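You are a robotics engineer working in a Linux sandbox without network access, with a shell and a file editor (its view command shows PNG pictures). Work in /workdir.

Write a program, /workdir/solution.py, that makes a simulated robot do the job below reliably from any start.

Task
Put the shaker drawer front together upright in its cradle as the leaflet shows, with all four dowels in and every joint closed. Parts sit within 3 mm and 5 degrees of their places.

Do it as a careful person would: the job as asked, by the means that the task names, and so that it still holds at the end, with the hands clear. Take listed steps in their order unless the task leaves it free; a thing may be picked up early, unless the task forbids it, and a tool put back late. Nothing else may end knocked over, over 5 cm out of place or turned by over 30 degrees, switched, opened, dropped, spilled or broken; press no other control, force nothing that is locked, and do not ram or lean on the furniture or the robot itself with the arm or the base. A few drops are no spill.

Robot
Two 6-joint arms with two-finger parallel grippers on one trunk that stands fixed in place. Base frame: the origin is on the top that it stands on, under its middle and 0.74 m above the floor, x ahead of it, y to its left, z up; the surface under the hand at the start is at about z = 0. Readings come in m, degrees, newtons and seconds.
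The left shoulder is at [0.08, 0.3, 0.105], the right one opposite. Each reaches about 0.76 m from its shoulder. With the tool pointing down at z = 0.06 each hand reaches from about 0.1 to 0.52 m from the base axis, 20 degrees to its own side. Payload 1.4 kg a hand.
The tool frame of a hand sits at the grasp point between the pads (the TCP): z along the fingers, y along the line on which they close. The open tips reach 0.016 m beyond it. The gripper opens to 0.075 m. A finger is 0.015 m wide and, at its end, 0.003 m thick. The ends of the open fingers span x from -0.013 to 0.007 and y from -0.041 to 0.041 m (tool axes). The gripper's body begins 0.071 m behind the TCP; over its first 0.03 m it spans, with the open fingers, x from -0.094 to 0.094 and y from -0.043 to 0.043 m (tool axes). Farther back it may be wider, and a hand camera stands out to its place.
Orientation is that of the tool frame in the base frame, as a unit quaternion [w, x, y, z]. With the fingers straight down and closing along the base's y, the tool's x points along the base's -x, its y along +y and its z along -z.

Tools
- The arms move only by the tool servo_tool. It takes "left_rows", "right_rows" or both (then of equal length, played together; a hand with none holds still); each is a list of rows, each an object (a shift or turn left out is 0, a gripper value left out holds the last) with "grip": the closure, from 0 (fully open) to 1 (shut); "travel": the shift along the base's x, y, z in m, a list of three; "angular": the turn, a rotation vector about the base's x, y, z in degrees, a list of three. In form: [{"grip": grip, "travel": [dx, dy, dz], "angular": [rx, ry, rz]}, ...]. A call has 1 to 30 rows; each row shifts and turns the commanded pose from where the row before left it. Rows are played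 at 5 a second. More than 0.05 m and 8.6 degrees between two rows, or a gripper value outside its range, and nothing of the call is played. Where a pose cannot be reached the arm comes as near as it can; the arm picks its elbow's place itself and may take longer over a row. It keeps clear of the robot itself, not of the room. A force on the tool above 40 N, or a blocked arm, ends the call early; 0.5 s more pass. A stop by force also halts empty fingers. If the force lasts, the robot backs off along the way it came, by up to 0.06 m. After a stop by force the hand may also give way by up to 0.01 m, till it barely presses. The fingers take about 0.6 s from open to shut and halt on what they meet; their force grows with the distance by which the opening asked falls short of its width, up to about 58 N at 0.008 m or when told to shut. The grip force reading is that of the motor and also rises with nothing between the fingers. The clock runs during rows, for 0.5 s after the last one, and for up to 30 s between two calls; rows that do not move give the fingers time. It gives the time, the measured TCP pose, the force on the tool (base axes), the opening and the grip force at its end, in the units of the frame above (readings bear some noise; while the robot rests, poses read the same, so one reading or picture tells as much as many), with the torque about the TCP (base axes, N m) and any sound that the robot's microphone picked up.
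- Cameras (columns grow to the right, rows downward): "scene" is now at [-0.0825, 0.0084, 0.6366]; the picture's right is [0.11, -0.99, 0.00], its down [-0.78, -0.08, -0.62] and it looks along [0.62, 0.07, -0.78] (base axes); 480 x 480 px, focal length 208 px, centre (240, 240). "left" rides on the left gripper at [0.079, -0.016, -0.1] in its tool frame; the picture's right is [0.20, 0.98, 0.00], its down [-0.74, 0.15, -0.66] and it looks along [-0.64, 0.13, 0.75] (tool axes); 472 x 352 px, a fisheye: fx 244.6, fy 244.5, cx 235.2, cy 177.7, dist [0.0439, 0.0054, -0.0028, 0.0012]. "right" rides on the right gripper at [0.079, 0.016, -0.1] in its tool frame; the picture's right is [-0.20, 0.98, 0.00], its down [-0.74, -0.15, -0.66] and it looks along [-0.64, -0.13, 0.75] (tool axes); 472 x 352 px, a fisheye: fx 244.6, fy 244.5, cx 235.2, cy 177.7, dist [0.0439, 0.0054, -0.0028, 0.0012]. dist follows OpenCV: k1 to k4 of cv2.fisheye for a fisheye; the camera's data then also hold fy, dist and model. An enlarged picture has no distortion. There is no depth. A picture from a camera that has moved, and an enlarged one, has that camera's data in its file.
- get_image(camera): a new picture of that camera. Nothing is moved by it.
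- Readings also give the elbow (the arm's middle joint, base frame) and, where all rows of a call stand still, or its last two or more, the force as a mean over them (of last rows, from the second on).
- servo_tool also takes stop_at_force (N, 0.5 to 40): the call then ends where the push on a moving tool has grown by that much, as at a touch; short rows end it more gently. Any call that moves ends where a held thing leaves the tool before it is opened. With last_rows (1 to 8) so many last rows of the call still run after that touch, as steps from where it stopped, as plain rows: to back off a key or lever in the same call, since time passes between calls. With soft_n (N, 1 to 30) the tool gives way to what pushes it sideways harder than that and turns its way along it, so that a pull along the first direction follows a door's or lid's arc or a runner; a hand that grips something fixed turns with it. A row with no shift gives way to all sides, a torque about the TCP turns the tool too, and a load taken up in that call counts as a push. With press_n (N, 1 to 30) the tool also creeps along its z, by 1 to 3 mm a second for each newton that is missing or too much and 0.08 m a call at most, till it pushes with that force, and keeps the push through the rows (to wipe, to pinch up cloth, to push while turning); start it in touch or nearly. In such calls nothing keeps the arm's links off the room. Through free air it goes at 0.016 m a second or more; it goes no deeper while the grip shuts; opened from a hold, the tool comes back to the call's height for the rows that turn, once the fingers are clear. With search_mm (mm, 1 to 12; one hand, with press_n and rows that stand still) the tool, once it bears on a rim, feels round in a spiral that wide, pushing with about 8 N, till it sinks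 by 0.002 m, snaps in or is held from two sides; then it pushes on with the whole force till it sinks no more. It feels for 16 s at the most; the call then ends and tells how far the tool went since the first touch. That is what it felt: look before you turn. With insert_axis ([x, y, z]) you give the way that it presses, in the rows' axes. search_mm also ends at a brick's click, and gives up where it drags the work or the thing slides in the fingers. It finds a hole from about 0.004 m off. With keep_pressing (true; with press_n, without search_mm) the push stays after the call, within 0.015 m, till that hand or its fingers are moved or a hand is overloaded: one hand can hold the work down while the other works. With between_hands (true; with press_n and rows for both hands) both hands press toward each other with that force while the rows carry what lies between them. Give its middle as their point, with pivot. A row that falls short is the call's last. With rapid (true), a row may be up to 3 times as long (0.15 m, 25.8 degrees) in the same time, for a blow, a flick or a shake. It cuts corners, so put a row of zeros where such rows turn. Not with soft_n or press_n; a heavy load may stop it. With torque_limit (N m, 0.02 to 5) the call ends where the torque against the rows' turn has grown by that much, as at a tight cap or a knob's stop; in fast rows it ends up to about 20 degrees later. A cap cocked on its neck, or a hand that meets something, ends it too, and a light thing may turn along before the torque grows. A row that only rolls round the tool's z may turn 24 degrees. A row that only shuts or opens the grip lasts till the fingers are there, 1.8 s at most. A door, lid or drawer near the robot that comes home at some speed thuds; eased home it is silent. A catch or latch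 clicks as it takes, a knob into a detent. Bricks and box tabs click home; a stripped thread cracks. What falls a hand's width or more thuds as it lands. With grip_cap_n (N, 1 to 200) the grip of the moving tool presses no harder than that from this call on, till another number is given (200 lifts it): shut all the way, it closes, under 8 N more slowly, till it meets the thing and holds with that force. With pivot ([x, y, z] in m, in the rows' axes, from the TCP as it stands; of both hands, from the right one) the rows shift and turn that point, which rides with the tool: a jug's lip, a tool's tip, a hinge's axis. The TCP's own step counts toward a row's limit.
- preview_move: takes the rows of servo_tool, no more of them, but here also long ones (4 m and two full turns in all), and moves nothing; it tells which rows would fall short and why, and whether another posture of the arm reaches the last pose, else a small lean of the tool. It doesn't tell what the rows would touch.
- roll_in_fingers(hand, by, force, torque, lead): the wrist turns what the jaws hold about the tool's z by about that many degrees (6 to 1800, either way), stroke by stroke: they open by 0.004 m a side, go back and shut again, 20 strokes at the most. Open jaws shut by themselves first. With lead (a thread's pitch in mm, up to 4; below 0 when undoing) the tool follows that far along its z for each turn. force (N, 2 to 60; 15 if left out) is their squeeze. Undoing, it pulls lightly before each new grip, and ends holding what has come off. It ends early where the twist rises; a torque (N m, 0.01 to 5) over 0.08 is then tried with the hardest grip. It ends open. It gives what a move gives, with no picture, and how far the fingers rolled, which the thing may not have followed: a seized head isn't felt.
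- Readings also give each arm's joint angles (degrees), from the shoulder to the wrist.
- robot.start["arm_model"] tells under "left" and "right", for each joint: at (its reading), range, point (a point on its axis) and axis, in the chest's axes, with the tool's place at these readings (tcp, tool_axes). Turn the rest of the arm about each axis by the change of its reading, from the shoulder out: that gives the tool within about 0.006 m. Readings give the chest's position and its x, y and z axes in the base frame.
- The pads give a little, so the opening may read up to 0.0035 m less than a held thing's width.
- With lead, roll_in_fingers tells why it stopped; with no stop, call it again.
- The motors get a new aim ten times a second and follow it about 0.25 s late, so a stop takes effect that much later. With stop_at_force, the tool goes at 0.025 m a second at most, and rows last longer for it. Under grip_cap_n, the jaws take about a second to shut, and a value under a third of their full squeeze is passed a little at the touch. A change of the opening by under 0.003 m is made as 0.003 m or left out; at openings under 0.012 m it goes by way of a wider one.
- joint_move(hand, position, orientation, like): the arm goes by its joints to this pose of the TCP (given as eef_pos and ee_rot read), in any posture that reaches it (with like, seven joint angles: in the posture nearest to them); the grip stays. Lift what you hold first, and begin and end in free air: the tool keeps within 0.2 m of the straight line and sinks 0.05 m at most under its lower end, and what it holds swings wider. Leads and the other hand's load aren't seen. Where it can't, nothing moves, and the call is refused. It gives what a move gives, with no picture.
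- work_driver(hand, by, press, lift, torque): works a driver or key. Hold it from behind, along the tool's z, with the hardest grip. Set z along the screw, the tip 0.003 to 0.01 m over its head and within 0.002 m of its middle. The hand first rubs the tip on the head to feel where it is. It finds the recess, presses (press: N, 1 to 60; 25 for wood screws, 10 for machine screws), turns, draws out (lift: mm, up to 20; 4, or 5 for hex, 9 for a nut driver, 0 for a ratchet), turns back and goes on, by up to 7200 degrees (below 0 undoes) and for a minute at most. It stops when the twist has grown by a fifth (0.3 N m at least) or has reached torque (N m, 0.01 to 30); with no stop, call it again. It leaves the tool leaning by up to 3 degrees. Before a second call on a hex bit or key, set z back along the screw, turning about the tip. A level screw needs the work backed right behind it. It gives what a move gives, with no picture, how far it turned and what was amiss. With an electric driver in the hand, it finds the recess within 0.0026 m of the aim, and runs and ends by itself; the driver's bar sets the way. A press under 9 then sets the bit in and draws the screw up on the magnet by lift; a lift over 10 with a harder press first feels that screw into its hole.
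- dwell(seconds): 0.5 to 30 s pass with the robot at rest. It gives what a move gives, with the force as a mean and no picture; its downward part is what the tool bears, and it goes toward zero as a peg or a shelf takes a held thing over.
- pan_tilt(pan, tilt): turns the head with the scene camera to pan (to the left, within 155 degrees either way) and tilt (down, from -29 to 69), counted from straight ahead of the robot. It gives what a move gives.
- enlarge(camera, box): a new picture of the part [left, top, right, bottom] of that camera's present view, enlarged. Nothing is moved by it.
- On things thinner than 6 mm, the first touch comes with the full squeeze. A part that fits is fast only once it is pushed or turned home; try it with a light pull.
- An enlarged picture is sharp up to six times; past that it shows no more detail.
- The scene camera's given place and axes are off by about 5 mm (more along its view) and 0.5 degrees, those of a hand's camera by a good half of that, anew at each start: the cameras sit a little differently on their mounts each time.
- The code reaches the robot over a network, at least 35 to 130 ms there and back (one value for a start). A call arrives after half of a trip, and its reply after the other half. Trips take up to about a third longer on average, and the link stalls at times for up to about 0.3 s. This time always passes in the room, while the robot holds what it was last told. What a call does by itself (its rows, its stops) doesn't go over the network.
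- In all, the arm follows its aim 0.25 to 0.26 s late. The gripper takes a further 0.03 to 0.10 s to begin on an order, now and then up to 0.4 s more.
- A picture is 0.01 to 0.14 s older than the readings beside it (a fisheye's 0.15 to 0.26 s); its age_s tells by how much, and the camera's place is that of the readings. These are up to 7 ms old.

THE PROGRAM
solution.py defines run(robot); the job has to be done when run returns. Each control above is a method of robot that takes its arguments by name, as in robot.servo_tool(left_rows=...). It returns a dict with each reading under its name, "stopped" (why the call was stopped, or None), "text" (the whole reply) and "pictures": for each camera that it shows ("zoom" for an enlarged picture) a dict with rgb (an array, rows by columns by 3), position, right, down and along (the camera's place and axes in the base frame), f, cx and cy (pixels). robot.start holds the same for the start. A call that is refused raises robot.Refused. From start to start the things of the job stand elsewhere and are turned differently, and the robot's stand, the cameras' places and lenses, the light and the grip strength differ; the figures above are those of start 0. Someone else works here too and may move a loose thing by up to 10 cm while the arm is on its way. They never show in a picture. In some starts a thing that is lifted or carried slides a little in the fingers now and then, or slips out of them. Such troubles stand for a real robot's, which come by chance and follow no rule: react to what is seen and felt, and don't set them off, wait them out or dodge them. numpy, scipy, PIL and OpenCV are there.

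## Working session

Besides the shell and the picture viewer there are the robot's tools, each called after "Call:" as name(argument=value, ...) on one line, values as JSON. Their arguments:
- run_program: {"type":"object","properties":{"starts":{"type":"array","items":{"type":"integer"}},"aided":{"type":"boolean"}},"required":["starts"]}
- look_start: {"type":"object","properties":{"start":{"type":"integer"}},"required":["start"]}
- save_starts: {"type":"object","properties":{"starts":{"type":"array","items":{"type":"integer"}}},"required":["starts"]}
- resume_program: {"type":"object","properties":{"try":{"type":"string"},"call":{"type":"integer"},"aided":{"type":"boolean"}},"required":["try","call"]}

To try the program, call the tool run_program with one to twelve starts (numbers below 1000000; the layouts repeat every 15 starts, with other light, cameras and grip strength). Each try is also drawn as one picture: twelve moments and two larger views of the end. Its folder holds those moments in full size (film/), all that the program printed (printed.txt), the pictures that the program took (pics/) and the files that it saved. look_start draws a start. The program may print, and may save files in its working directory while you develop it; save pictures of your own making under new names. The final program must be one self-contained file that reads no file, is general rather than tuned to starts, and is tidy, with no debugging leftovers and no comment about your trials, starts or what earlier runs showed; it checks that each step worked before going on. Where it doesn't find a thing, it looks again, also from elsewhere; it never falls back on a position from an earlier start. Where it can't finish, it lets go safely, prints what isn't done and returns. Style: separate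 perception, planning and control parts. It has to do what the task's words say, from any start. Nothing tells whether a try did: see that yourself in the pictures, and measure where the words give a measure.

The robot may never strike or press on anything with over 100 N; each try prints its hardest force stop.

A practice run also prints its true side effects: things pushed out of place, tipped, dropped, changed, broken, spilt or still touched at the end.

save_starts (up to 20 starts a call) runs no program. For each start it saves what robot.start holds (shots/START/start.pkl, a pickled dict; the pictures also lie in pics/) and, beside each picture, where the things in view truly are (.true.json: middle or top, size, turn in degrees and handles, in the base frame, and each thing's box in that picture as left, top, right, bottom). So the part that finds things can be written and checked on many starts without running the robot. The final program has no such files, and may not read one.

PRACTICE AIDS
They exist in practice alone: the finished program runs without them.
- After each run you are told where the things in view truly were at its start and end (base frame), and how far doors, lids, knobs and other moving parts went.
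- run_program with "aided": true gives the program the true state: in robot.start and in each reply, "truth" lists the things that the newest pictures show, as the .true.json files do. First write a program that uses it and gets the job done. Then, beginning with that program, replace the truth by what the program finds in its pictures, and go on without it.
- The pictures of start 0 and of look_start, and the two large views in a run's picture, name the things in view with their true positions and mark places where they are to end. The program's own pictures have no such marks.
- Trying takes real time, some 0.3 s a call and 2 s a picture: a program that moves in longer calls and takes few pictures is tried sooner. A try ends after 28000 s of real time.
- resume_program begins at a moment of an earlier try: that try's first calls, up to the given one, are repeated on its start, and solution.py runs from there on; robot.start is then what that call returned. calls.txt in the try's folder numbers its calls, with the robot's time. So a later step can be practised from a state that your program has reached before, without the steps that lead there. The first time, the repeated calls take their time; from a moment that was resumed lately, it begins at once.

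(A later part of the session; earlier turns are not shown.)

```bash
cd /workdir; ls; wc -l src/*.py; cat src/f_plans.py
```

```text
__pycache__
bak
dev
mont.py
pics
runs
shots
solution.py
src
start0
view
  333 src/a_geometry.py
  370 src/b_edges.py
  105 src/c_search.py
  266 src/d_world.py
  157 src/e_space.py
  128 src/f_plans.py
  144 src/g_arms.py
  122 src/h_eyes.py
  208 src/i_job.py
 1833 total
from e_space import *
# ======================================================================================
# Planning: the places of the parts, and grasps that bring them there
# ======================================================================================


LOOSE_FIT, TIGHT_FIT = (3.0, 8.0, 15.0), (4.0, 12.0, 19.0, 26.0, 33.0)  # the pushes to try, in N


class Slot:
    """The place of one part, in the cradle's axes.

    The part goes straight down. It is clear of everything `clear` mm above its seat, and at `entry` mm
    it enters what takes it, from up to `play` mm off. `aims` lists each slot whose part takes it (None
    for the cradle) with the x and z of the point where it enters."""

    def __init__(self, name, shape, x, z, clear, entry, play, pushes, aims, attitude=np.eye(4)):
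        self.name, self.shape, self.pushes = name, shape, pushes
        self.nominal = shift(x * MM, 0, (CRADLE_FLOOR + z) * MM) @ attitude
        self.clear, self.entry, self.play = clear * MM, entry * MM, play * MM
        self.takers = [slot for slot, _, _ in aims]
        self.points = np.array([(x, 0, CRADLE_FLOOR + z) for _, x, z in aims]) * MM
        self.part, self.is_done = None, False

    def assembly(self):
        """The cradle's axes as the part that sits here carries them."""
        return self.part.T @ inverse(self.nominal)

    def mouths(self, cradle):
        """Where the points of entry truly are."""
        return np.array([transform(slot.assembly() if slot else cradle.T, point)
                         for slot, point in zip(self.takers, self.points)])

    def seat(self, cradle, bed):
        """Where the part belongs, given how the bottom rail `bed` and the parts that take it truly stand."""
        found = transform(inverse(cradle.T), self.mouths(cradle))
        span = found[-1] - found[0] if len(found) > 1 else (inverse(cradle.T) @ bed.assembly())[:3, 0]
        base = flat_pose(*found.mean(0)[:2], math.atan2(span[1], span[0])) @ shift(*-self.points.mean(0)[:2])
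        return cradle.T @ base @ self.nominal


def assembly_steps():
    """The slots in the order of the leaflet."""
    names = {-1: "first", 1: "second"}
    bed = Slot("bottom rail", RAIL, 0, 25, 22, 22, 2.5, LOOSE_FIT, [(None, e * 180, 22) for e in SIDES])
    lower = {e: Slot(f"{names[e]} lower dowel", DOWEL, e * 165, 50, 19, 19, 1.5, TIGHT_FIT[1:], [(bed, e * 165, 50)])
             for e in SIDES}
    stiles = {e: Slot(f"{names[e]} stile", STILE, e * 165, 95, 27, 19, 1.5, TIGHT_FIT, [(lower[e], e * 165, 69)],
                      HALF_Z if e > 0 else np.eye(4)) for e in SIDES}
    muntin = Slot("muntin", MUNTIN, 0, 95, 8, 8, 1.2, TIGHT_FIT, [(bed, 0, 50)])
    panels = [Slot(f"{names[e]} panel", PANEL, e * 80, 94.05, 107, 99, 0.6, LOOSE_FIT,
                   [(stiles[e], e * 149, 140), (muntin, e * 11, 140)][::-e]) for e in SIDES]
    upper = {e: Slot(f"{names[e]} upper dowel", DOWEL, e * 165, 140, 27, 19, 1.5, TIGHT_FIT[1:], [(stiles[e], e * 165, 140)])
             for e in SIDES}
    top = Slot("top rail", RAIL, 0, 165, 19, 19, 1.5, TIGHT_FIT, [(upper[e], e * 165, 159) for e in SIDES], HALF_X)
    return [bed, *lower.values(), *stiles.values(), muntin, *panels, *upper.values(), top]


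FLIPS = np.array([np.eye(4), HALF_X, HALF_Y, HALF_Z])
SYMMETRIES = {RAIL: FLIPS[[0, 3]], STILE: FLIPS[:2], MUNTIN: FLIPS, PANEL: FLIPS,
              DOWEL: np.array([turn(z=a * DEG) @ flip for flip in FLIPS[:2] for a in range(0, 360, 10)])}
FINGER_ROOM = 16 * MM  # by which the fingers open wider than what they take
PICK_LIFT = 35 * MM
STIFFNESS = np.array([80.0, 80.0, 80.0, 10.0, 10.0, 10.0])  # of the joints, in N m a radian


class Grasp:
    """A pose of the tool on a part, the width that it holds, and how unwelcome it is."""

    def __init__(self, T, width, cost=0.0):
        self.T, self.width, self.cost = T, width, cost


def pinches(attitude, points, width, tilts, set_back=(0,), cost=0.0):
    """Grasps from above that close along y, at points (x, z) of the part turned into this attitude."""
    return [Grasp(attitude @ shift(x * MM, 0, z * MM) @ turn(y=math.pi - tilt * DEG) @ shift(z=-back * MM), width * MM,
                  cost + (x / 60) ** 2 + min(((tilt - 15) / 30) ** 2, 4.0) + 0.4 * back)
            for (x, z), tilt, back in itertools.product(points, range(*tilts, 5), set_back)]


def grasps_of(shape):
    quarter, upright = turn(z=math.pi / 2), np.eye(4)
    along_rail = range(-100, 101, 20)
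    if shape is RAIL:
        grasps = [g for flip in FLIPS[:2] for g in pinches(flip, [(x, 6) for x in along_rail], 19, (-20, 70))]
        grasps += [g for e in SIDES for g in pinches(turn(x=e * math.pi / 2), [(x, 4) for x in along_rail[1::2]], 50,
                                                     (-10, 45), cost=3.0)]
    elif shape is STILE:
        grasps = [g for flip in FLIPS[[0, 3]] for g in pinches(flip @ quarter, [(0, 30)], 50, (-20, 135), (0, 4))
                  + pinches(flip, [(0, 30)], 19, (-20, 135), cost=0.5)]
    elif shape is MUNTIN:
        grasps = (pinches(quarter, [(0, 30)], 40, (-20, 135), (0, 4))
                  + pinches(upright, [(0, 30)], 19, (-20, 135), cost=0.5))
    elif shape is PANEL:
        grasps = pinches(upright, [(x, 40) for x in range(-45, 46, 15)] + [(-56, z) for z in (40, 20, 0)], 5.8, (-30, 115))
    else:
        grasps = pinches(upright, [(0, 15.5)], 9.5, (-20, 135), (0, 7))
    centres, radii = tool_spheres(0.0, np.array([0.079, 0.0, -0.1]))
    behind = radii > 0.01
    gaps = Obstacles([Body("part", shape, Frame(np.eye(4)))]).gaps(
        placed(np.array([g.T for g in grasps]), centres[behind]), radii[behind])
    return [grasp for grasp, gap in zip(grasps, gaps) if gap > 6 * MM]


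GRASPS = {shape: grasps_of(shape) for shape in SYMMETRIES}


def strain(margins, gaps):
    """How unwelcome postures are that come this near to the joints' limits and to other things."""
    cost = (np.maximum(14 * DEG - margins, 0) / (6 * DEG)) ** 2 + (np.maximum(12 * MM - gaps, 0) / (8 * MM)) ** 2
    return np.where((margins > 2 * DEG) & (gaps > 1 * MM), cost, np.inf)


def reach_costs(chain, camera, obstacles, shape, T, grasps, heights):
    """For a part at T and each grasp: the least strain of holding it at all the heights above T, and the
    pose of the part, among those that look the same, for which that holds."""
    alike = T @ SYMMETRIES[shape]
    lifts = np.array([shift(z=height) for height in heights])
    q = chain.solve(lifts[:, None, None] @ alike[:, None] @ np.array([grasp.T for grasp in grasps]))
    margins = chain.margin(q).min(0)
    gaps, widths = np.zeros(margins.shape), np.array([grasp.width for grasp in grasps])
    for width in set(widths):
        chosen = (margins > 0) & (widths == width)
        if chosen.any():
            space = Space(chain, tool_spheres(width + FINGER_ROOM, camera), obstacles)
            gaps[chosen] = np.min([space.clearance(postures[chosen]) for postures in q], axis=0)
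    costs = strain(margins, gaps) + 0.1 * (q[0, ..., 4] ** 2 + q[0, ..., 5] ** 2)
    return costs.min(0), alike[costs.argmin(0)]
```

```bash
cd /workdir; cat src/g_arms.py
```

```text
from f_plans import *
# ======================================================================================
# Control: the arms
# ======================================================================================

FULL_OPENING = 0.075


class Setback(Exception):
    """A step did not go as planned and has to be taken up again."""


def read_pose(reply, hand):
    w, x, y, z = reply[hand + "_ee_rot"]
    return pose(Rotation.from_quat([x, y, z, w]).as_matrix(), reply[hand + "_eef_pos"])


class Arm:
    """One arm: its readings, the pose that it was last told, where it truly is and what it holds."""

    def __init__(self, robot, hand):
        start = robot.start
        self.robot, self.hand, self.held = robot, hand, None
        nominal = Chain(start["arm_model"][hand], np.array(start["chest position"]))
        self.aim = read_pose(start, hand)
        self.tool = ToolPlacement(nominal, nominal.solve(self.aim))
        self.lens = Picture(start["pictures"][hand])
        self.camera = Placement(inverse(self.aim) @ self.lens.given, spread(2.8, 0.3), spread(0.01, 0.003), self.tool)
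        self.lens.frame = self.camera
        self._absorb(start)

    @property
    def chain(self):
        return self.tool.chain

    @property
    def T(self):
        return self.tool.predict()

    def posture(self):
        return self.tool.q + self.tool.joint_errors(self.tool.q)

    def _absorb(self, reply):
        self.read = read_pose(reply, self.hand)
        self.tool.moved_to(self.tool.nominal.solve(self.read))
        self.opening, self.force = reply[self.hand + "_grip_width"], np.array(reply[self.hand + "_force"])

    def bodies(self):
        """The arm as bodies; the first two are its fingers."""
        self.tool.predict()
        foot = Body("foot", ARM_FOOT, Frame(pose(None, self.chain.base * [1, 1, 0])))
        return gripper_bodies(self.tool, self.opening, np.eye(4)) + link_bodies(self.chain, self.posture()) + [foot]

    def spheres(self):
        """Spheres that cover the gripper and its load, in the tool's axes."""
        centres, radii = tool_spheres(self.opening, self.camera.relative[:3, 3])
        if self.held is None:
            return centres, radii
        load = transform(self.held.frame.relative, self.held.shape.skin(0.015))
        return np.vstack([centres, load]), np.r_[radii, np.full(len(load), 1 * MM)]

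    def play(self, aims, grip=None, still_rows=3):
        """Tells the arm these poses, in the terms of its readings, one a row, and lets it come to rest."""
        aims = list(aims) + [aims[-1]] * still_rows
        for first in range(0, len(aims), 30):
            rows = []
            for aim in aims[first:first + 30]:
                rows.append({"travel": (aim[:3, 3] - self.aim[:3, 3]).tolist(),
                             "angular": np.degrees(rotation_vector(aim[:3, :3] @ self.aim[:3, :3].T)).tolist()})
                if grip is not None:
                    rows[-1]["grip"] = grip
                self.aim = aim
            reply = self.robot.servo_tool(**{self.hand + "_rows": rows})
            self._absorb(reply)
            if reply["stopped"]:
                self.aim, self.tool.push = self.read, 0.0
                raise Setback(f"the {self.hand} arm was stopped: {reply['stopped']}")

    def told(self):
        return self.tool.nominal.solve(self.aim)

    def follow(self, route, pace=1.0):
        """Runs through joint readings, evenly and with a gentle start and end."""
        nominal = self.tool.nominal
        q = np.vstack([joint_line(a, b, 1 * DEG) for a, b in zip([self.told(), *route], route)])
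        poses = nominal.forward(q)
        turns = np.linalg.norm(rotation_vector(poses[:-1, :3, :3].transpose(0, 2, 1) @ poses[1:, :3, :3]), axis=1)
        shifts = np.linalg.norm(np.diff(poses[:, :3, 3], axis=0), axis=1)
        joints = np.abs(np.diff(q, axis=0)).max(1)
        lengths = np.r_[0, np.cumsum(np.maximum.reduce([shifts / 0.035, turns / (6.5 * DEG), joints / (7 * DEG)]))]
        count = math.ceil(lengths[-1] / pace) + 2
        speeds = np.minimum(np.minimum(np.arange(count), np.arange(count)[::-1]) + 1.0, 3.0)
        stations = np.cumsum(speeds) / speeds.sum() * lengths[-1]
        self.play(nominal.forward(np.stack([np.interp(stations, lengths, joint) for joint in q.T], 1)))

    def readings_at(self, T):
        return self.tool.readings_for(self.chain.solve(T))

    def glide(self, T, pace=0.3):
        """Moves the tool along a straight line, with the command as far ahead of the joints as it is now."""
        start, lead = self.T, self.told() - self.tool.q
        count = 1 + int(np.linalg.norm(T[:3, 3] - start[:3, 3]) / (10 * MM))
        self.follow([self.readings_at(blend(start, T, k / count)) + lead for k in range(1, count + 1)], pace)

    def rise(self, height, pace=0.2):
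        self.glide(shift(z=height) @ self.T, pace)

    def misses(self, T, points):
        """How far points, given in the tool's axes, are from where they are with the tool at T."""
        return transform(self.T, points) - transform(T, points)

    def steer(self, T, points=np.zeros((1, 3)), tolerance=0.3 * MM, tries=6):
        """Urges the joints through their friction until the points stand as they do with the tool at T.

        Small errors of height and lean are left alone, as undoing them would turn the friction round."""
        for attempt in range(tries + 1):
            misses, pivot = self.misses(T, points), transform(self.T, points.mean(0))
            step, twist = -misses.mean(0), rotation_vector(T[:3, :3] @ self.T[:3, :3].T)
            step[2] *= abs(step[2]) > 1.5 * MM
            twist[:2] *= np.linalg.norm(twist[:2]) > 0.6 * DEG
            miss = np.linalg.norm(misses[:, :2], axis=1).max()
            if attempt == tries or (miss < tolerance and not step[2] and not twist[:2].any()):
                return miss
            self.glide(pose(rotation(twist), pivot + step) @ pose(None, -pivot) @ self.T)

    def bear_down(self, T, force):
        """Pushes straight down with this force, in N, on what holds the tool at T.

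        Each joint is told to go as far beyond its place as its share of the push takes."""
        self.tool.loosen(abs(force - self.tool.push) / 10)
        self.tool.push = force
        q = self.readings_at(T)
        self.follow([q - self.chain.push_torques(q, force) / STIFFNESS], 0.25)

    def open_to(self, width):
        self.play([self.aim], 1 - min(width / FULL_OPENING, 1.0))

    def shut(self):
        self.play([self.aim], 1.0, 4)

    def take(self, part):
        part.ride_on(self)
        self.held = part
        self.tool.loosen(0.7)
```

```bash
cd /workdir; cat src/i_job.py
```

```text
from h_eyes import *
# ======================================================================================
# Control: the job
# ======================================================================================

BERTH = 25 * MM
WIDTHS = {RAIL: 19 * MM}


class Fitting:
    """Puts the part that an arm holds over a slot into that slot."""

    def __init__(self, job, arm, slot):
        self.job, self.arm, self.slot, self.part = job, arm, slot, arm.held
        seat = job.seat_of(slot)
        self.spots = slot.mouths(job.world.cradle)
        self.tips = transform(inverse(slot.nominal), slot.points - [0, 0, slot.entry])
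        self.entry = np.mean(self.spots[:, 2] - transform(seat, self.tips)[:, 2])

    def target(self, height):
        """The tool's pose with the part this high over its seat."""
        return shift(z=height) @ self.job.seat_of(self.slot) @ inverse(self.part.frame.relative)

    def offsets(self):
        """How far the tips of the part are from their seats, in the cradle's axes."""
        seat = self.job.seat_of(self.slot)
        return (transform(self.part.T, self.tips) - transform(seat, self.tips)) @ self.job.world.cradle.T[:3, :3]

    def height(self):
        return self.offsets()[:, 2].max()

    def look(self):
        self.job.eyes.look(self.arm, self.spots)
        self.say("look")

    def say(self, tag):
        print(tag, (self.offsets() / MM).ravel(), "lean", step_between(self.job.seat_of(self.slot), self.part.T)[3:] / DEG, "F", self.arm.force)

    def steer(self, height, tries):
        self.arm.steer(self.target(height), transform(self.part.frame.relative, self.tips), self.slot.play / 3, tries)
        self.say("steer")

    def enter(self):
        """Lowers the part until it has begun to go in; where it comes down on a rim, it is lifted and aimed anew."""
        slot, arm = self.slot, self.arm
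        arm.glide(self.target(slot.clear + 10 * MM))
        self.look()
        for attempt in range(12):
            for height in np.arange(self.height() - 4 * MM, self.entry + 4 * MM, -4 * MM):
                self.steer(height, 1)
            for _ in range(3):
                self.steer(self.entry + 3 * MM, 5)
                self.look()
                if np.linalg.norm(self.offsets()[:, :2], axis=1).max() < slot.play / 2:
                    break
            for _ in range(2):
                arm.rise(self.entry - 5 * MM - self.height(), 0.05)
                self.say("down")
                if self.height() < self.entry - 2.5 * MM:
                    return
            self.look()
            if self.height() < self.entry - 2.5 * MM:
                return
            arm.bear_down(self.target(self.height()), 0.0)
            arm.glide(self.target(self.entry + 10 * MM), 0.15)
        raise Setback(f"the {slot.name} does not go in")

    def drive_home(self):
        """Lowers the part along its way in, and pushes harder and harder until it is seated."""
        arm = self.arm
        while self.height() > 35 * MM:
            arm.follow([arm.readings_at(self.target(height)) for height in self.height() - np.array([8, 16, 25]) * MM], 0.1)
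            self.look()
        for force in self.slot.pushes:
            arm.bear_down(self.target(0.0), force)
            self.say(f"push {force}")
            self.look()
            if self.height() < 0.7 * MM:
                break
        arm.bear_down(self.target(self.height()), 1.0)
        self.look()


class Job:
    def __init__(self, robot):
        self.world, self.slots = World(), assembly_steps()
        self.arms = [Arm(robot, hand) for hand in HANDS]
        self.eyes = Eyes(robot, self.world, self.arms)

    def other(self, arm):
        return self.arms[1 - self.arms.index(arm)]

    def obstacles(self, arm, without=(), other_arm=True):
        bodies = [thing for thing in self.world.things() if thing is not arm.held and thing not in without]
        other = self.other(arm)
        bodies += other.bodies() + [Body("camera", STALK, other.tool)] if other_arm else other.bodies()[-1:]
        return Obstacles(bodies + [self.eyes.pole], self.world.table)

    def travel(self, arm, posture):
        space = Space(arm.chain, arm.spheres(), self.obstacles(arm))
        route = PathFinder(space, arm.posture(), posture, BERTH).find()
        if route is None:
            raise Setback(f"no free way for the {arm.hand} arm")
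        arm.follow([arm.tool.readings_for(q) for q in route[1:]])

    def park(self, arm):
        if np.abs(arm.posture() - PARKED).max() > 8 * DEG:
            self.travel(arm, PARKED)

    def raise_arms(self):
        for arm in self.arms:
            halfway = (arm.tool.q + PARKED) / 2
            arm.follow([np.r_[arm.tool.q[0], halfway[1:]], PARKED])

    def seat_of(self, slot):
        self.world.things()
        return slot.seat(self.world.cradle, self.slots[0])

    def pick_costs(self, arm, part, grasps):
        return reach_costs(arm.chain, arm.camera.relative[:3, 3], self.obstacles(arm, [part], False), part.shape, part.T,
                           grasps, (0, PICK_LIFT))

    def place_costs(self, arm, slot, grasps):
        return reach_costs(arm.chain, arm.camera.relative[:3, 3], self.obstacles(arm, (), False), slot.shape,
                           self.seat_of(slot), grasps, (0, slot.clear + 8 * MM))

    def plan(self, slot):
        grasps, options = GRASPS[slot.shape], []
        for arm in self.arms:
            placing = self.place_costs(arm, slot, grasps)[0] + [grasp.cost for grasp in grasps]
            if np.isinf(placing).all():
                continue
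            for part in self.world.parts:
                if part.shape is slot.shape and part.slot is None:
                    picking, poses = self.pick_costs(arm, part, grasps)
                    best = np.argmin(picking + placing)
                    options.append((picking[best] + placing[best], arm, part, grasps[best], inverse(part.T) @ poses[best]))
        if not options or np.isinf(min(option[0] for option in options)):
            raise Unfinished(f"no grasp for the {slot.name}")
        return min(options, key=lambda option: option[0])

    def stand_off(self, arm, T, heights):
        """The highest posture above the tool pose T that the arm has room for."""
        space = Space(arm.chain, arm.spheres(), self.obstacles(arm))
        postures = arm.chain.solve(np.array([shift(z=height) @ T for height in heights]))
        good = (arm.chain.margin(postures) > 4 * DEG) & (space.clearance(postures) > 5 * MM)
        return postures[np.argmax(good) if good.any() else -1]

    def pick(self, arm, part, grasp, alike):
        def target():
            self.world.things()
            return part.T @ alike @ grasp.T

        self.park(self.other(arm))
        arm.open_to(grasp.width + 2 * FINGER_ROOM)
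        self.travel(arm, self.stand_off(arm, target(), (0.09, 0.07, 0.05, PICK_LIFT)))
        self.eyes.look(arm)
        arm.glide(shift(z=PICK_LIFT) @ target())
        arm.open_to(grasp.width + FINGER_ROOM)
        sighting = self.eyes.look(arm, [target()[:3, 3]], from_head=False)
        print("groove", self.eyes.tell_groove(sighting, part))
        arm.glide(shift(z=18 * MM) @ target())
        for height in (12, 5, 0):
            arm.steer(shift(z=height * MM) @ target(), tolerance=0.8 * MM, tries=1 if height else 3)
        arm.shut()
        print("shut", arm.opening, arm.force)
        arm.take(part)
        arm.rise(PICK_LIFT)
        self.eyes.look(arm)

    def place(self, arm, slot):
        part = arm.held
        grasp = Grasp(inverse(part.frame.relative), arm.opening)
        cost, poses = self.place_costs(arm, slot, [grasp])
        part.frame.redefine(inverse(poses[0]) @ self.seat_of(slot))
        fitting = Fitting(self, arm, slot)
        self.travel(arm, self.stand_off(arm, fitting.target(slot.clear), (0.04, 0.025, 0.015, 0.008)))
        self.eyes.look(arm)
        mark("over")
        fitting.enter()
        mark("entered")
        fitting.drive_home()
        self.release(arm, slot, fitting)

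    def release(self, arm, slot, fitting):
        part = arm.held
        arm.open_to(arm.opening + FINGER_ROOM)
        base = self.world.cradle
        part.rest_in(base, inverse(base.T) @ part.T)
        arm.held, part.slot, slot.part = None, slot, part
        arm.tool.loosen(0.7)
        arm.rise(0.04)
        self.eyes.look(arm, fitting.spots)
        print("left", step_between(base.T @ slot.nominal, part.T) / np.repeat([MM, DEG], 3))
        slot.is_done = True

    def do(self, slot):
        arm = next((arm for arm in self.arms if arm.held), None)
        if arm is None:
            cost, arm, part, grasp, alike = self.plan(slot)
            print("==", slot.name, arm.hand, round(cost, 2), grasp.T[:3, 3] / MM, round(180 - lean(grasp.T) / DEG), grasp.width)
            self.pick(arm, part, grasp, alike)
            mark("picked")
        self.place(arm, slot)


def mark(name):
    pass
```

```bash
cd /workdir; cat src/a_geometry.py
```

```text
"""Assembles a shaker drawer front upright in its cradle.

The file has four parts: geometry (poses, part drawings, arm kinematics), perception (finding and
measuring parts in pictures), planning (grasps and free paths) and control (moves and job steps).
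"""
import copy
import itertools
import math

import cv2
import numpy as np
from scipy import ndimage
from scipy.spatial import ConvexHull, cKDTree
from scipy.spatial.transform import Rotation

MM = 0.001
DEG = math.pi / 180
HANDS = ("left", "right")
UP = np.array([0.0, 0.0, 1.0])


# ======================================================================================
# Geometry: poses
# ======================================================================================

def unit(v):
    return v / np.linalg.norm(v, axis=-1, keepdims=True)


def rotation(vector):
    x, y, z = vector
    angle = math.sqrt(x * x + y * y + z * z)
    if angle < 1e-12:
        return np.eye(3)
    k = np.array([[0, -z, y], [z, 0, -x], [-y, x, 0]]) / angle
    return np.eye(3) + math.sin(angle) * k + (1 - math.cos(angle)) * (k @ k)


def rotation_vector(R):
    return Rotation.from_matrix(R).as_rotvec()


def pose(R=None, p=None):
    T = np.eye(4)
    if R is not None:
        T[:3, :3] = R
    if p is not None:
        T[:3, 3] = p
    return T


def shift(x=0.0, y=0.0, z=0.0):
    return pose(None, (x, y, z))


def turn(x=0.0, y=0.0, z=0.0):
    return pose(rotation((x, y, z)))


def inverse(T):
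    return pose(T[:3, :3].T, -T[:3, :3].T @ T[:3, 3])


def transform(T, points):
    return np.asarray(points) @ T[:3, :3].T + T[:3, 3]


def placed(poses, points):
    """The points as each of several poses carries them."""
    return points @ poses[:, :3, :3].transpose(0, 2, 1) + poses[:, None, :3, 3]


def nudged(T, step):
    """T moved by a (shift, rotation vector) step that is given in its own axes."""
    return T @ pose(rotation(step[3:]), step[:3])


def step_between(A, B):
    """The step for which nudged(A, step) is B."""
    D = inverse(A) @ B
    return np.r_[D[:3, 3], rotation_vector(D[:3, :3])]


def blend(A, B, share):
    return nudged(A, step_between(A, B) * share)


def heading(T):
    return math.atan2(T[1, 0], T[0, 0])


def lean(T):
    """Angle between the z axis of T and the vertical."""
    return math.acos(min(1.0, max(-1.0, T[2, 2])))


def flat_pose(x, y, yaw, z=0.0):
    return shift(x, y, z) @ turn(z=yaw)


# ======================================================================================
# Geometry: solids and the drawings of the parts (drawn in mm, kept in m)
# ======================================================================================

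class Solid:
    """A convex piece of one material: its corners, face planes and edges."""

    def __init__(self, corners, material):
        corners = np.asarray(corners, float)
        hull = ConvexHull(corners)
        _, first, face_of = np.unique(np.round(hull.equations * [1, 1, 1, 100], 4) + 0.0, axis=0,
                                      return_index=True, return_inverse=True)
        self.material = material
        self.corners = corners[hull.vertices]
        self.triangles = corners[hull.simplices]
        self.planes = hull.equations[first]
        ends, normals = [], []
        for i, (triangle, neighbours) in enumerate(zip(hull.simplices, hull.neighbors)):
            for k, j in enumerate(neighbours):
                if j > i and face_of[i] != face_of[j]:
                    ends.append(corners[np.delete(triangle, k)])
                    normals.append([hull.equations[i, :3], hull.equations[j, :3]])
        self.edges = np.array(ends)
        self.edge_normals = np.array(normals)
        self.centre = (self.corners.min(0) + self.corners.max(0)) / 2
        self.half = self.corners.max(0) - self.centre
        self.radius = np.linalg.norm(self.corners - self.centre, axis=1).max()


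class Shape:
    """Convex solids, and the rims of the holes that are bored in them."""

    def __init__(self, solids, rims=()):
        self.solids = solids
        self.corners = np.vstack([s.corners for s in solids])
        self.low, self.high = self.corners.min(0), self.corners.max(0)
        self.material = solids[0].material
        self.edges = np.concatenate([s.edges for s in solids] + [r[0] for r in rims])
        self.edge_normals = np.concatenate([s.edge_normals for s in solids] + [r[1] for r in rims])
        self.is_rim = np.arange(len(self.edges)) >= sum(len(s.edges) for s in solids)
        self.is_short = np.linalg.norm(self.edges[:, 0] - self.edges[:, 1], axis=1) < 3 * MM
        self._skins = {}

    def skin(self, spacing):
        """Points all over the surface, about `spacing` apart."""
        if spacing not in self._skins:
            points = [self.corners]
            for a, b, c in np.concatenate([s.triangles for s in self.solids]):
                n = math.ceil(2 * max(np.linalg.norm(v) for v in (b - a, c - a, c - b)) / spacing)
                u, v = np.array([(i, j) for i in range(n + 1) for j in range(n + 1 - i)]).T[..., None] / n
                points.append(a + u * (b - a) + v * (c - a))
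            points = np.vstack(points)
            tree, taken, kept = cKDTree(points), np.zeros(len(points), bool), []
            for i, point in enumerate(points):
                if not taken[i]:
                    kept.append(point)
                    taken[tree.query_ball_point(point, 0.75 * spacing)] = True
            self._skins[spacing] = np.array(kept)
        return self._skins[spacing]


def box_corners(xs, ys, zs):
    return np.array(list(itertools.product(xs, ys, zs)), float) * MM


def box(xs, ys, zs, material):
    return Solid(box_corners(xs, ys, zs), material)


def loft(material, *layers):
    """The convex solid through rectangular layers, each given as (xs, ys, zs)."""
    return Solid(np.vstack([box_corners(*layer) for layer in layers]), material)


def ring(x, y, z, radius, count=20):
    a = np.arange(count) * 2 * math.pi / count
    return np.c_[x + radius * np.cos(a), y + radius * np.sin(a), np.full(count, z)] * MM


def hole_rim(x, z, facing, groove=0.0):
    points = ring(x, 0, z, 5.06, 24)
    edges = np.stack([points, np.roll(points, -1, 0)], 1)
    edges = edges[np.abs(edges.mean(1)[:, 1]) > groove * MM]
    inward = unit(np.array([x, 0, z]) * MM - edges.mean(1))
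    return edges, np.stack([np.tile([0, 0, facing], (len(edges), 1)), inward], 1)


def tenon(x0, x1, end):
    return loft("wood", ((x0, x1), (-2.9, 2.9), (end * 45, end * 52)),
                ((x0 + 0.9, x1 - 0.9), (-2.0, 2.0), (end * 53,)))


SIDES = (-1, 1)
CRADLE_FLOOR = 11.8


def draw_cradle():
    solids = [box((-215, 215), (-40, 40), (0, CRADLE_FLOOR), "brown")]
    for e in SIDES:
        solids += [loft("brown", ((e * 85, e * 155), (f * 9.9, f * 27.8), (CRADLE_FLOOR, 29.6)),
                        ((e * 85, e * 155), (f * 12.9, f * 27.8), (33.6,))) for f in SIDES]
        solids.append(loft("brown", ((e * 190.8, e * 208.8), (-25, 25), (CRADLE_FLOOR, 29.6)),
                           ((e * 193.8, e * 208.8), (-25, 25), (33.6,))))
    return Shape(solids)


def draw_rail():
    lips = [box((-190, 190), (f * 3.3, f * 9.5), (16, 25), "wood") for f in SIDES]
    return Shape([box((-190, 190), (-9.5, 9.5), (-25, 16), "wood")] + lips,
                 [hole_rim(e * 165, 25, 1, groove=3.6) for e in SIDES])


def draw_stile():
    lips = [box((16, 25), (f * 3.3, f * 9.5), (-45, 45), "wood") for f in SIDES]
    tenons = [tenon(x0, x1, e) for e in SIDES for x0, x1 in ((-25, -7.5), (7.5, 15.5))]
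    return Shape([box((-25, 16), (-9.5, 9.5), (-45, 45), "wood")] + lips + tenons,
                 [hole_rim(0, e * 45, e) for e in SIDES])


def draw_muntin():
    lips = [box((e * 11, e * 20), (f * 3.3, f * 9.5), (-45, 45), "wood") for e in SIDES for f in SIDES]
    return Shape([box((-11, 11), (-9.5, 9.5), (-45, 45), "wood")] + lips + [tenon(-10.3, 10.3, e) for e in SIDES])


def draw_finger(side):
    """One finger, with its pad on y = 0."""
    knee = [(3.2, 0, -16), (3.2, 7.1, -16), (-30, 0, -16), (-28, 6, -16)]
    tip = [(3.2, 0, 10.5), (2.8, 2.6, 10.8), (-8, 0, 10.5), (-8, 2.6, 10.8)]
    root = [(4.5, 2.5, -52), (5, 22.5, -52), (-58, 2, -52), (-58, 22.5, -52)]
    return Shape([Solid(np.array(corners) * [1, side, 1] * MM, "robot") for corners in (tip + knee, knee + root)]
                 + [loft("robot", ((-62, 5), (side * 2.5, side * 22.5), (-52,)),
                         ((-92, 8), (side * 4, side * 24), (-60, -75)))])


CRADLE, RAIL, STILE, MUNTIN = draw_cradle(), draw_rail(), draw_stile(), draw_muntin()
PANEL = Shape([box((-68.3, 68.3), (-2.9, 2.9), (-53, 53), "panel")])
DOWEL = Shape([Solid(np.vstack([ring(0, 0, e * z, r) for e in SIDES for z, r in ((16.95, 4.76), (19.05, 3.3))]),
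                     "dowel")])
STILE_HOLDER = Shape([box((-125, 125), (-35, 35), (0, 19), "brown")])
PANEL_HOLDER = Shape([box((-80, 80), (-65, 65), (0, 25), "brown")])
DOWEL_HOLDER = Shape([box((-80, 80), (-30, 30), (0, 19), "brown")])
LEAFLET = Shape([box((-210, 210), (-1, 1), (-151, 151), "paper")])
FINGERS = {side: draw_finger(side) for side in SIDES}
PALM = Shape([box((-94, 14), (-46, 46), (-95, -71), "robot"), box((-76, -12), (-32, 32), (-200, -95), "robot")])


# ======================================================================================
# Geometry: the kinematics of an arm
# ======================================================================================

def about(axis, angles):
    """Rotation matrices about the x (0), y (1) or z (2) axis for an array of angles."""
    R = np.zeros(np.shape(angles) + (3, 3))
    i, j = (axis + 1) % 3, (axis + 2) % 3
    R[..., axis, axis] = 1
    R[..., i, i] = R[..., j, j] = np.cos(angles)
    R[..., j, i] = np.sin(angles)
    R[..., i, j] = -R[..., j, i]
    return R


class Chain:
    """Closed-form kinematics. The joints are swing, shoulder, elbow, wrist pitch, wrist yaw and roll."""

    def __init__(self, model, chest):
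        points, at = np.array(model["point"]) + chest, np.radians(model["at"])
        roll_axis = unit(np.array(model["axis"][6]))
        wrist = points[6] + roll_axis * ((points[5] - points[6]) @ roll_axis)
        forearm = points[4] - points[3]
        self.base = np.r_[points[0][:2], points[1][2]]
        self.shoulder_offset = np.linalg.norm(points[1] - self.base)
        self.lengths = np.linalg.norm([points[3] - points[1], forearm, wrist - points[4]], axis=1)
        self.elbow_kink = at[1] + at[3] - math.acos(unit(forearm)[2])
        self.tool = np.array(model["tool_axes"]) @ (np.array(model["tcp"]) + chest - wrist) * [1, 0, 1]
        limits = np.radians(model["range"])[[0, 1, 3, 4, 5, 6]]
        limits[0] = np.array([-1, 1]) * np.abs(limits[0]).min()
        limits[4] -= limits[4].mean()
        self.low, self.high = limits.T

    def joints_at(self, q):
        """Places of the shoulder, the elbow and the two wrist joints."""
        pitch = np.stack([q[..., 1], q[..., 1] + q[..., 2] - self.elbow_kink, q[..., 1:4].sum(-1)], -1)
        start = np.zeros(q.shape[:-1] + (1,))
        out = np.concatenate([start, self.lengths * np.sin(pitch)], -1).cumsum(-1) + self.shoulder_offset
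        up = np.concatenate([start, self.lengths * np.cos(pitch)], -1).cumsum(-1)
        return self.base + np.stack([out * np.cos(q[..., :1]), out * np.sin(q[..., :1]), up], -1)

    def forward(self, q):
        R = about(2, q[..., 0]) @ about(1, q[..., 1:4].sum(-1)) @ about(0, -q[..., 4]) @ about(2, q[..., 5])
        T = np.zeros(q.shape[:-1] + (4, 4))
        T[..., :3, :3], T[..., :3, 3], T[..., 3, 3] = R, self.joints_at(q)[..., 3, :] + R @ self.tool, 1
        return T

    def solve(self, T):
        """Joint angles for tool poses; their margin is negative where a pose is out of reach."""
        R = T[..., :3, :3]
        wrist = T[..., :3, 3] - R @ self.tool - self.base
        swing = np.arctan2(wrist[..., 1], wrist[..., 0])
        local = about(2, -swing) @ R
        pitch = np.arctan2(local[..., 0, 2], local[..., 2, 2]) % (2 * math.pi)
        yaw = np.arcsin(np.clip(local[..., 1, 2], -1, 1))
        roll = np.arctan2(local[..., 1, 0], local[..., 1, 1])
        upper, fore, link = self.lengths
        out = np.hypot(wrist[..., 0], wrist[..., 1]) - self.shoulder_offset - link * np.sin(pitch)
        up = wrist[..., 2] - link * np.cos(pitch)
        cosine = (out ** 2 + up ** 2 - upper ** 2 - fore ** 2) / (2 * upper * fore)
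        bend = np.arccos(np.clip(cosine, -1, 1))
        shoulder = np.arctan2(out, up) - np.arctan2(fore * np.sin(bend), upper + fore * np.cos(bend))
        elbow = bend + self.elbow_kink
        return np.stack([swing, shoulder, elbow, pitch - shoulder - elbow, yaw, roll], -1)

    def jacobian(self, q):
        """Steps of the tool, in its own axes, per radian of each joint."""
        T = self.forward(q)
        return np.array([step_between(T, moved) for moved in self.forward(q + 1e-5 * np.eye(6))]).T / 1e-5

    def weight_torques(self, q):
        """About how hard the arm's own weight turns each joint, in N m."""
        postures = q + 1e-4 * np.vstack([np.zeros(6), np.eye(6)])
        gripper = self.forward(postures)[:, 2] @ [-0.035, 0.0, -0.1, 1.0]
        energy = self.joints_at(postures)[..., 2] @ [0.0, 10.0, 8.0, 4.0] + 7.0 * gripper
        return (energy[0] - energy[1:]) / 1e-4

    def push_torques(self, q, force):
        """How hard an upward force on the tool turns each joint, in N m."""
        heights = self.forward(q[..., None, :] + 1e-4 * np.vstack([np.zeros(6), np.eye(6)]))[..., 2, 3]
        return force * (heights[..., 1:] - heights[..., :1]) / 1e-4

    def margin(self, q):
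        """Angle left to the nearest joint limit or to a stretched or locked posture."""
        room = np.minimum(q - self.low, self.high - q).min(-1)
        room = np.minimum(room, (q[..., 2] - self.elbow_kink - 12 * DEG) / 2)
        return np.minimum(room, 80 * DEG - np.abs(q[..., 4]))
```

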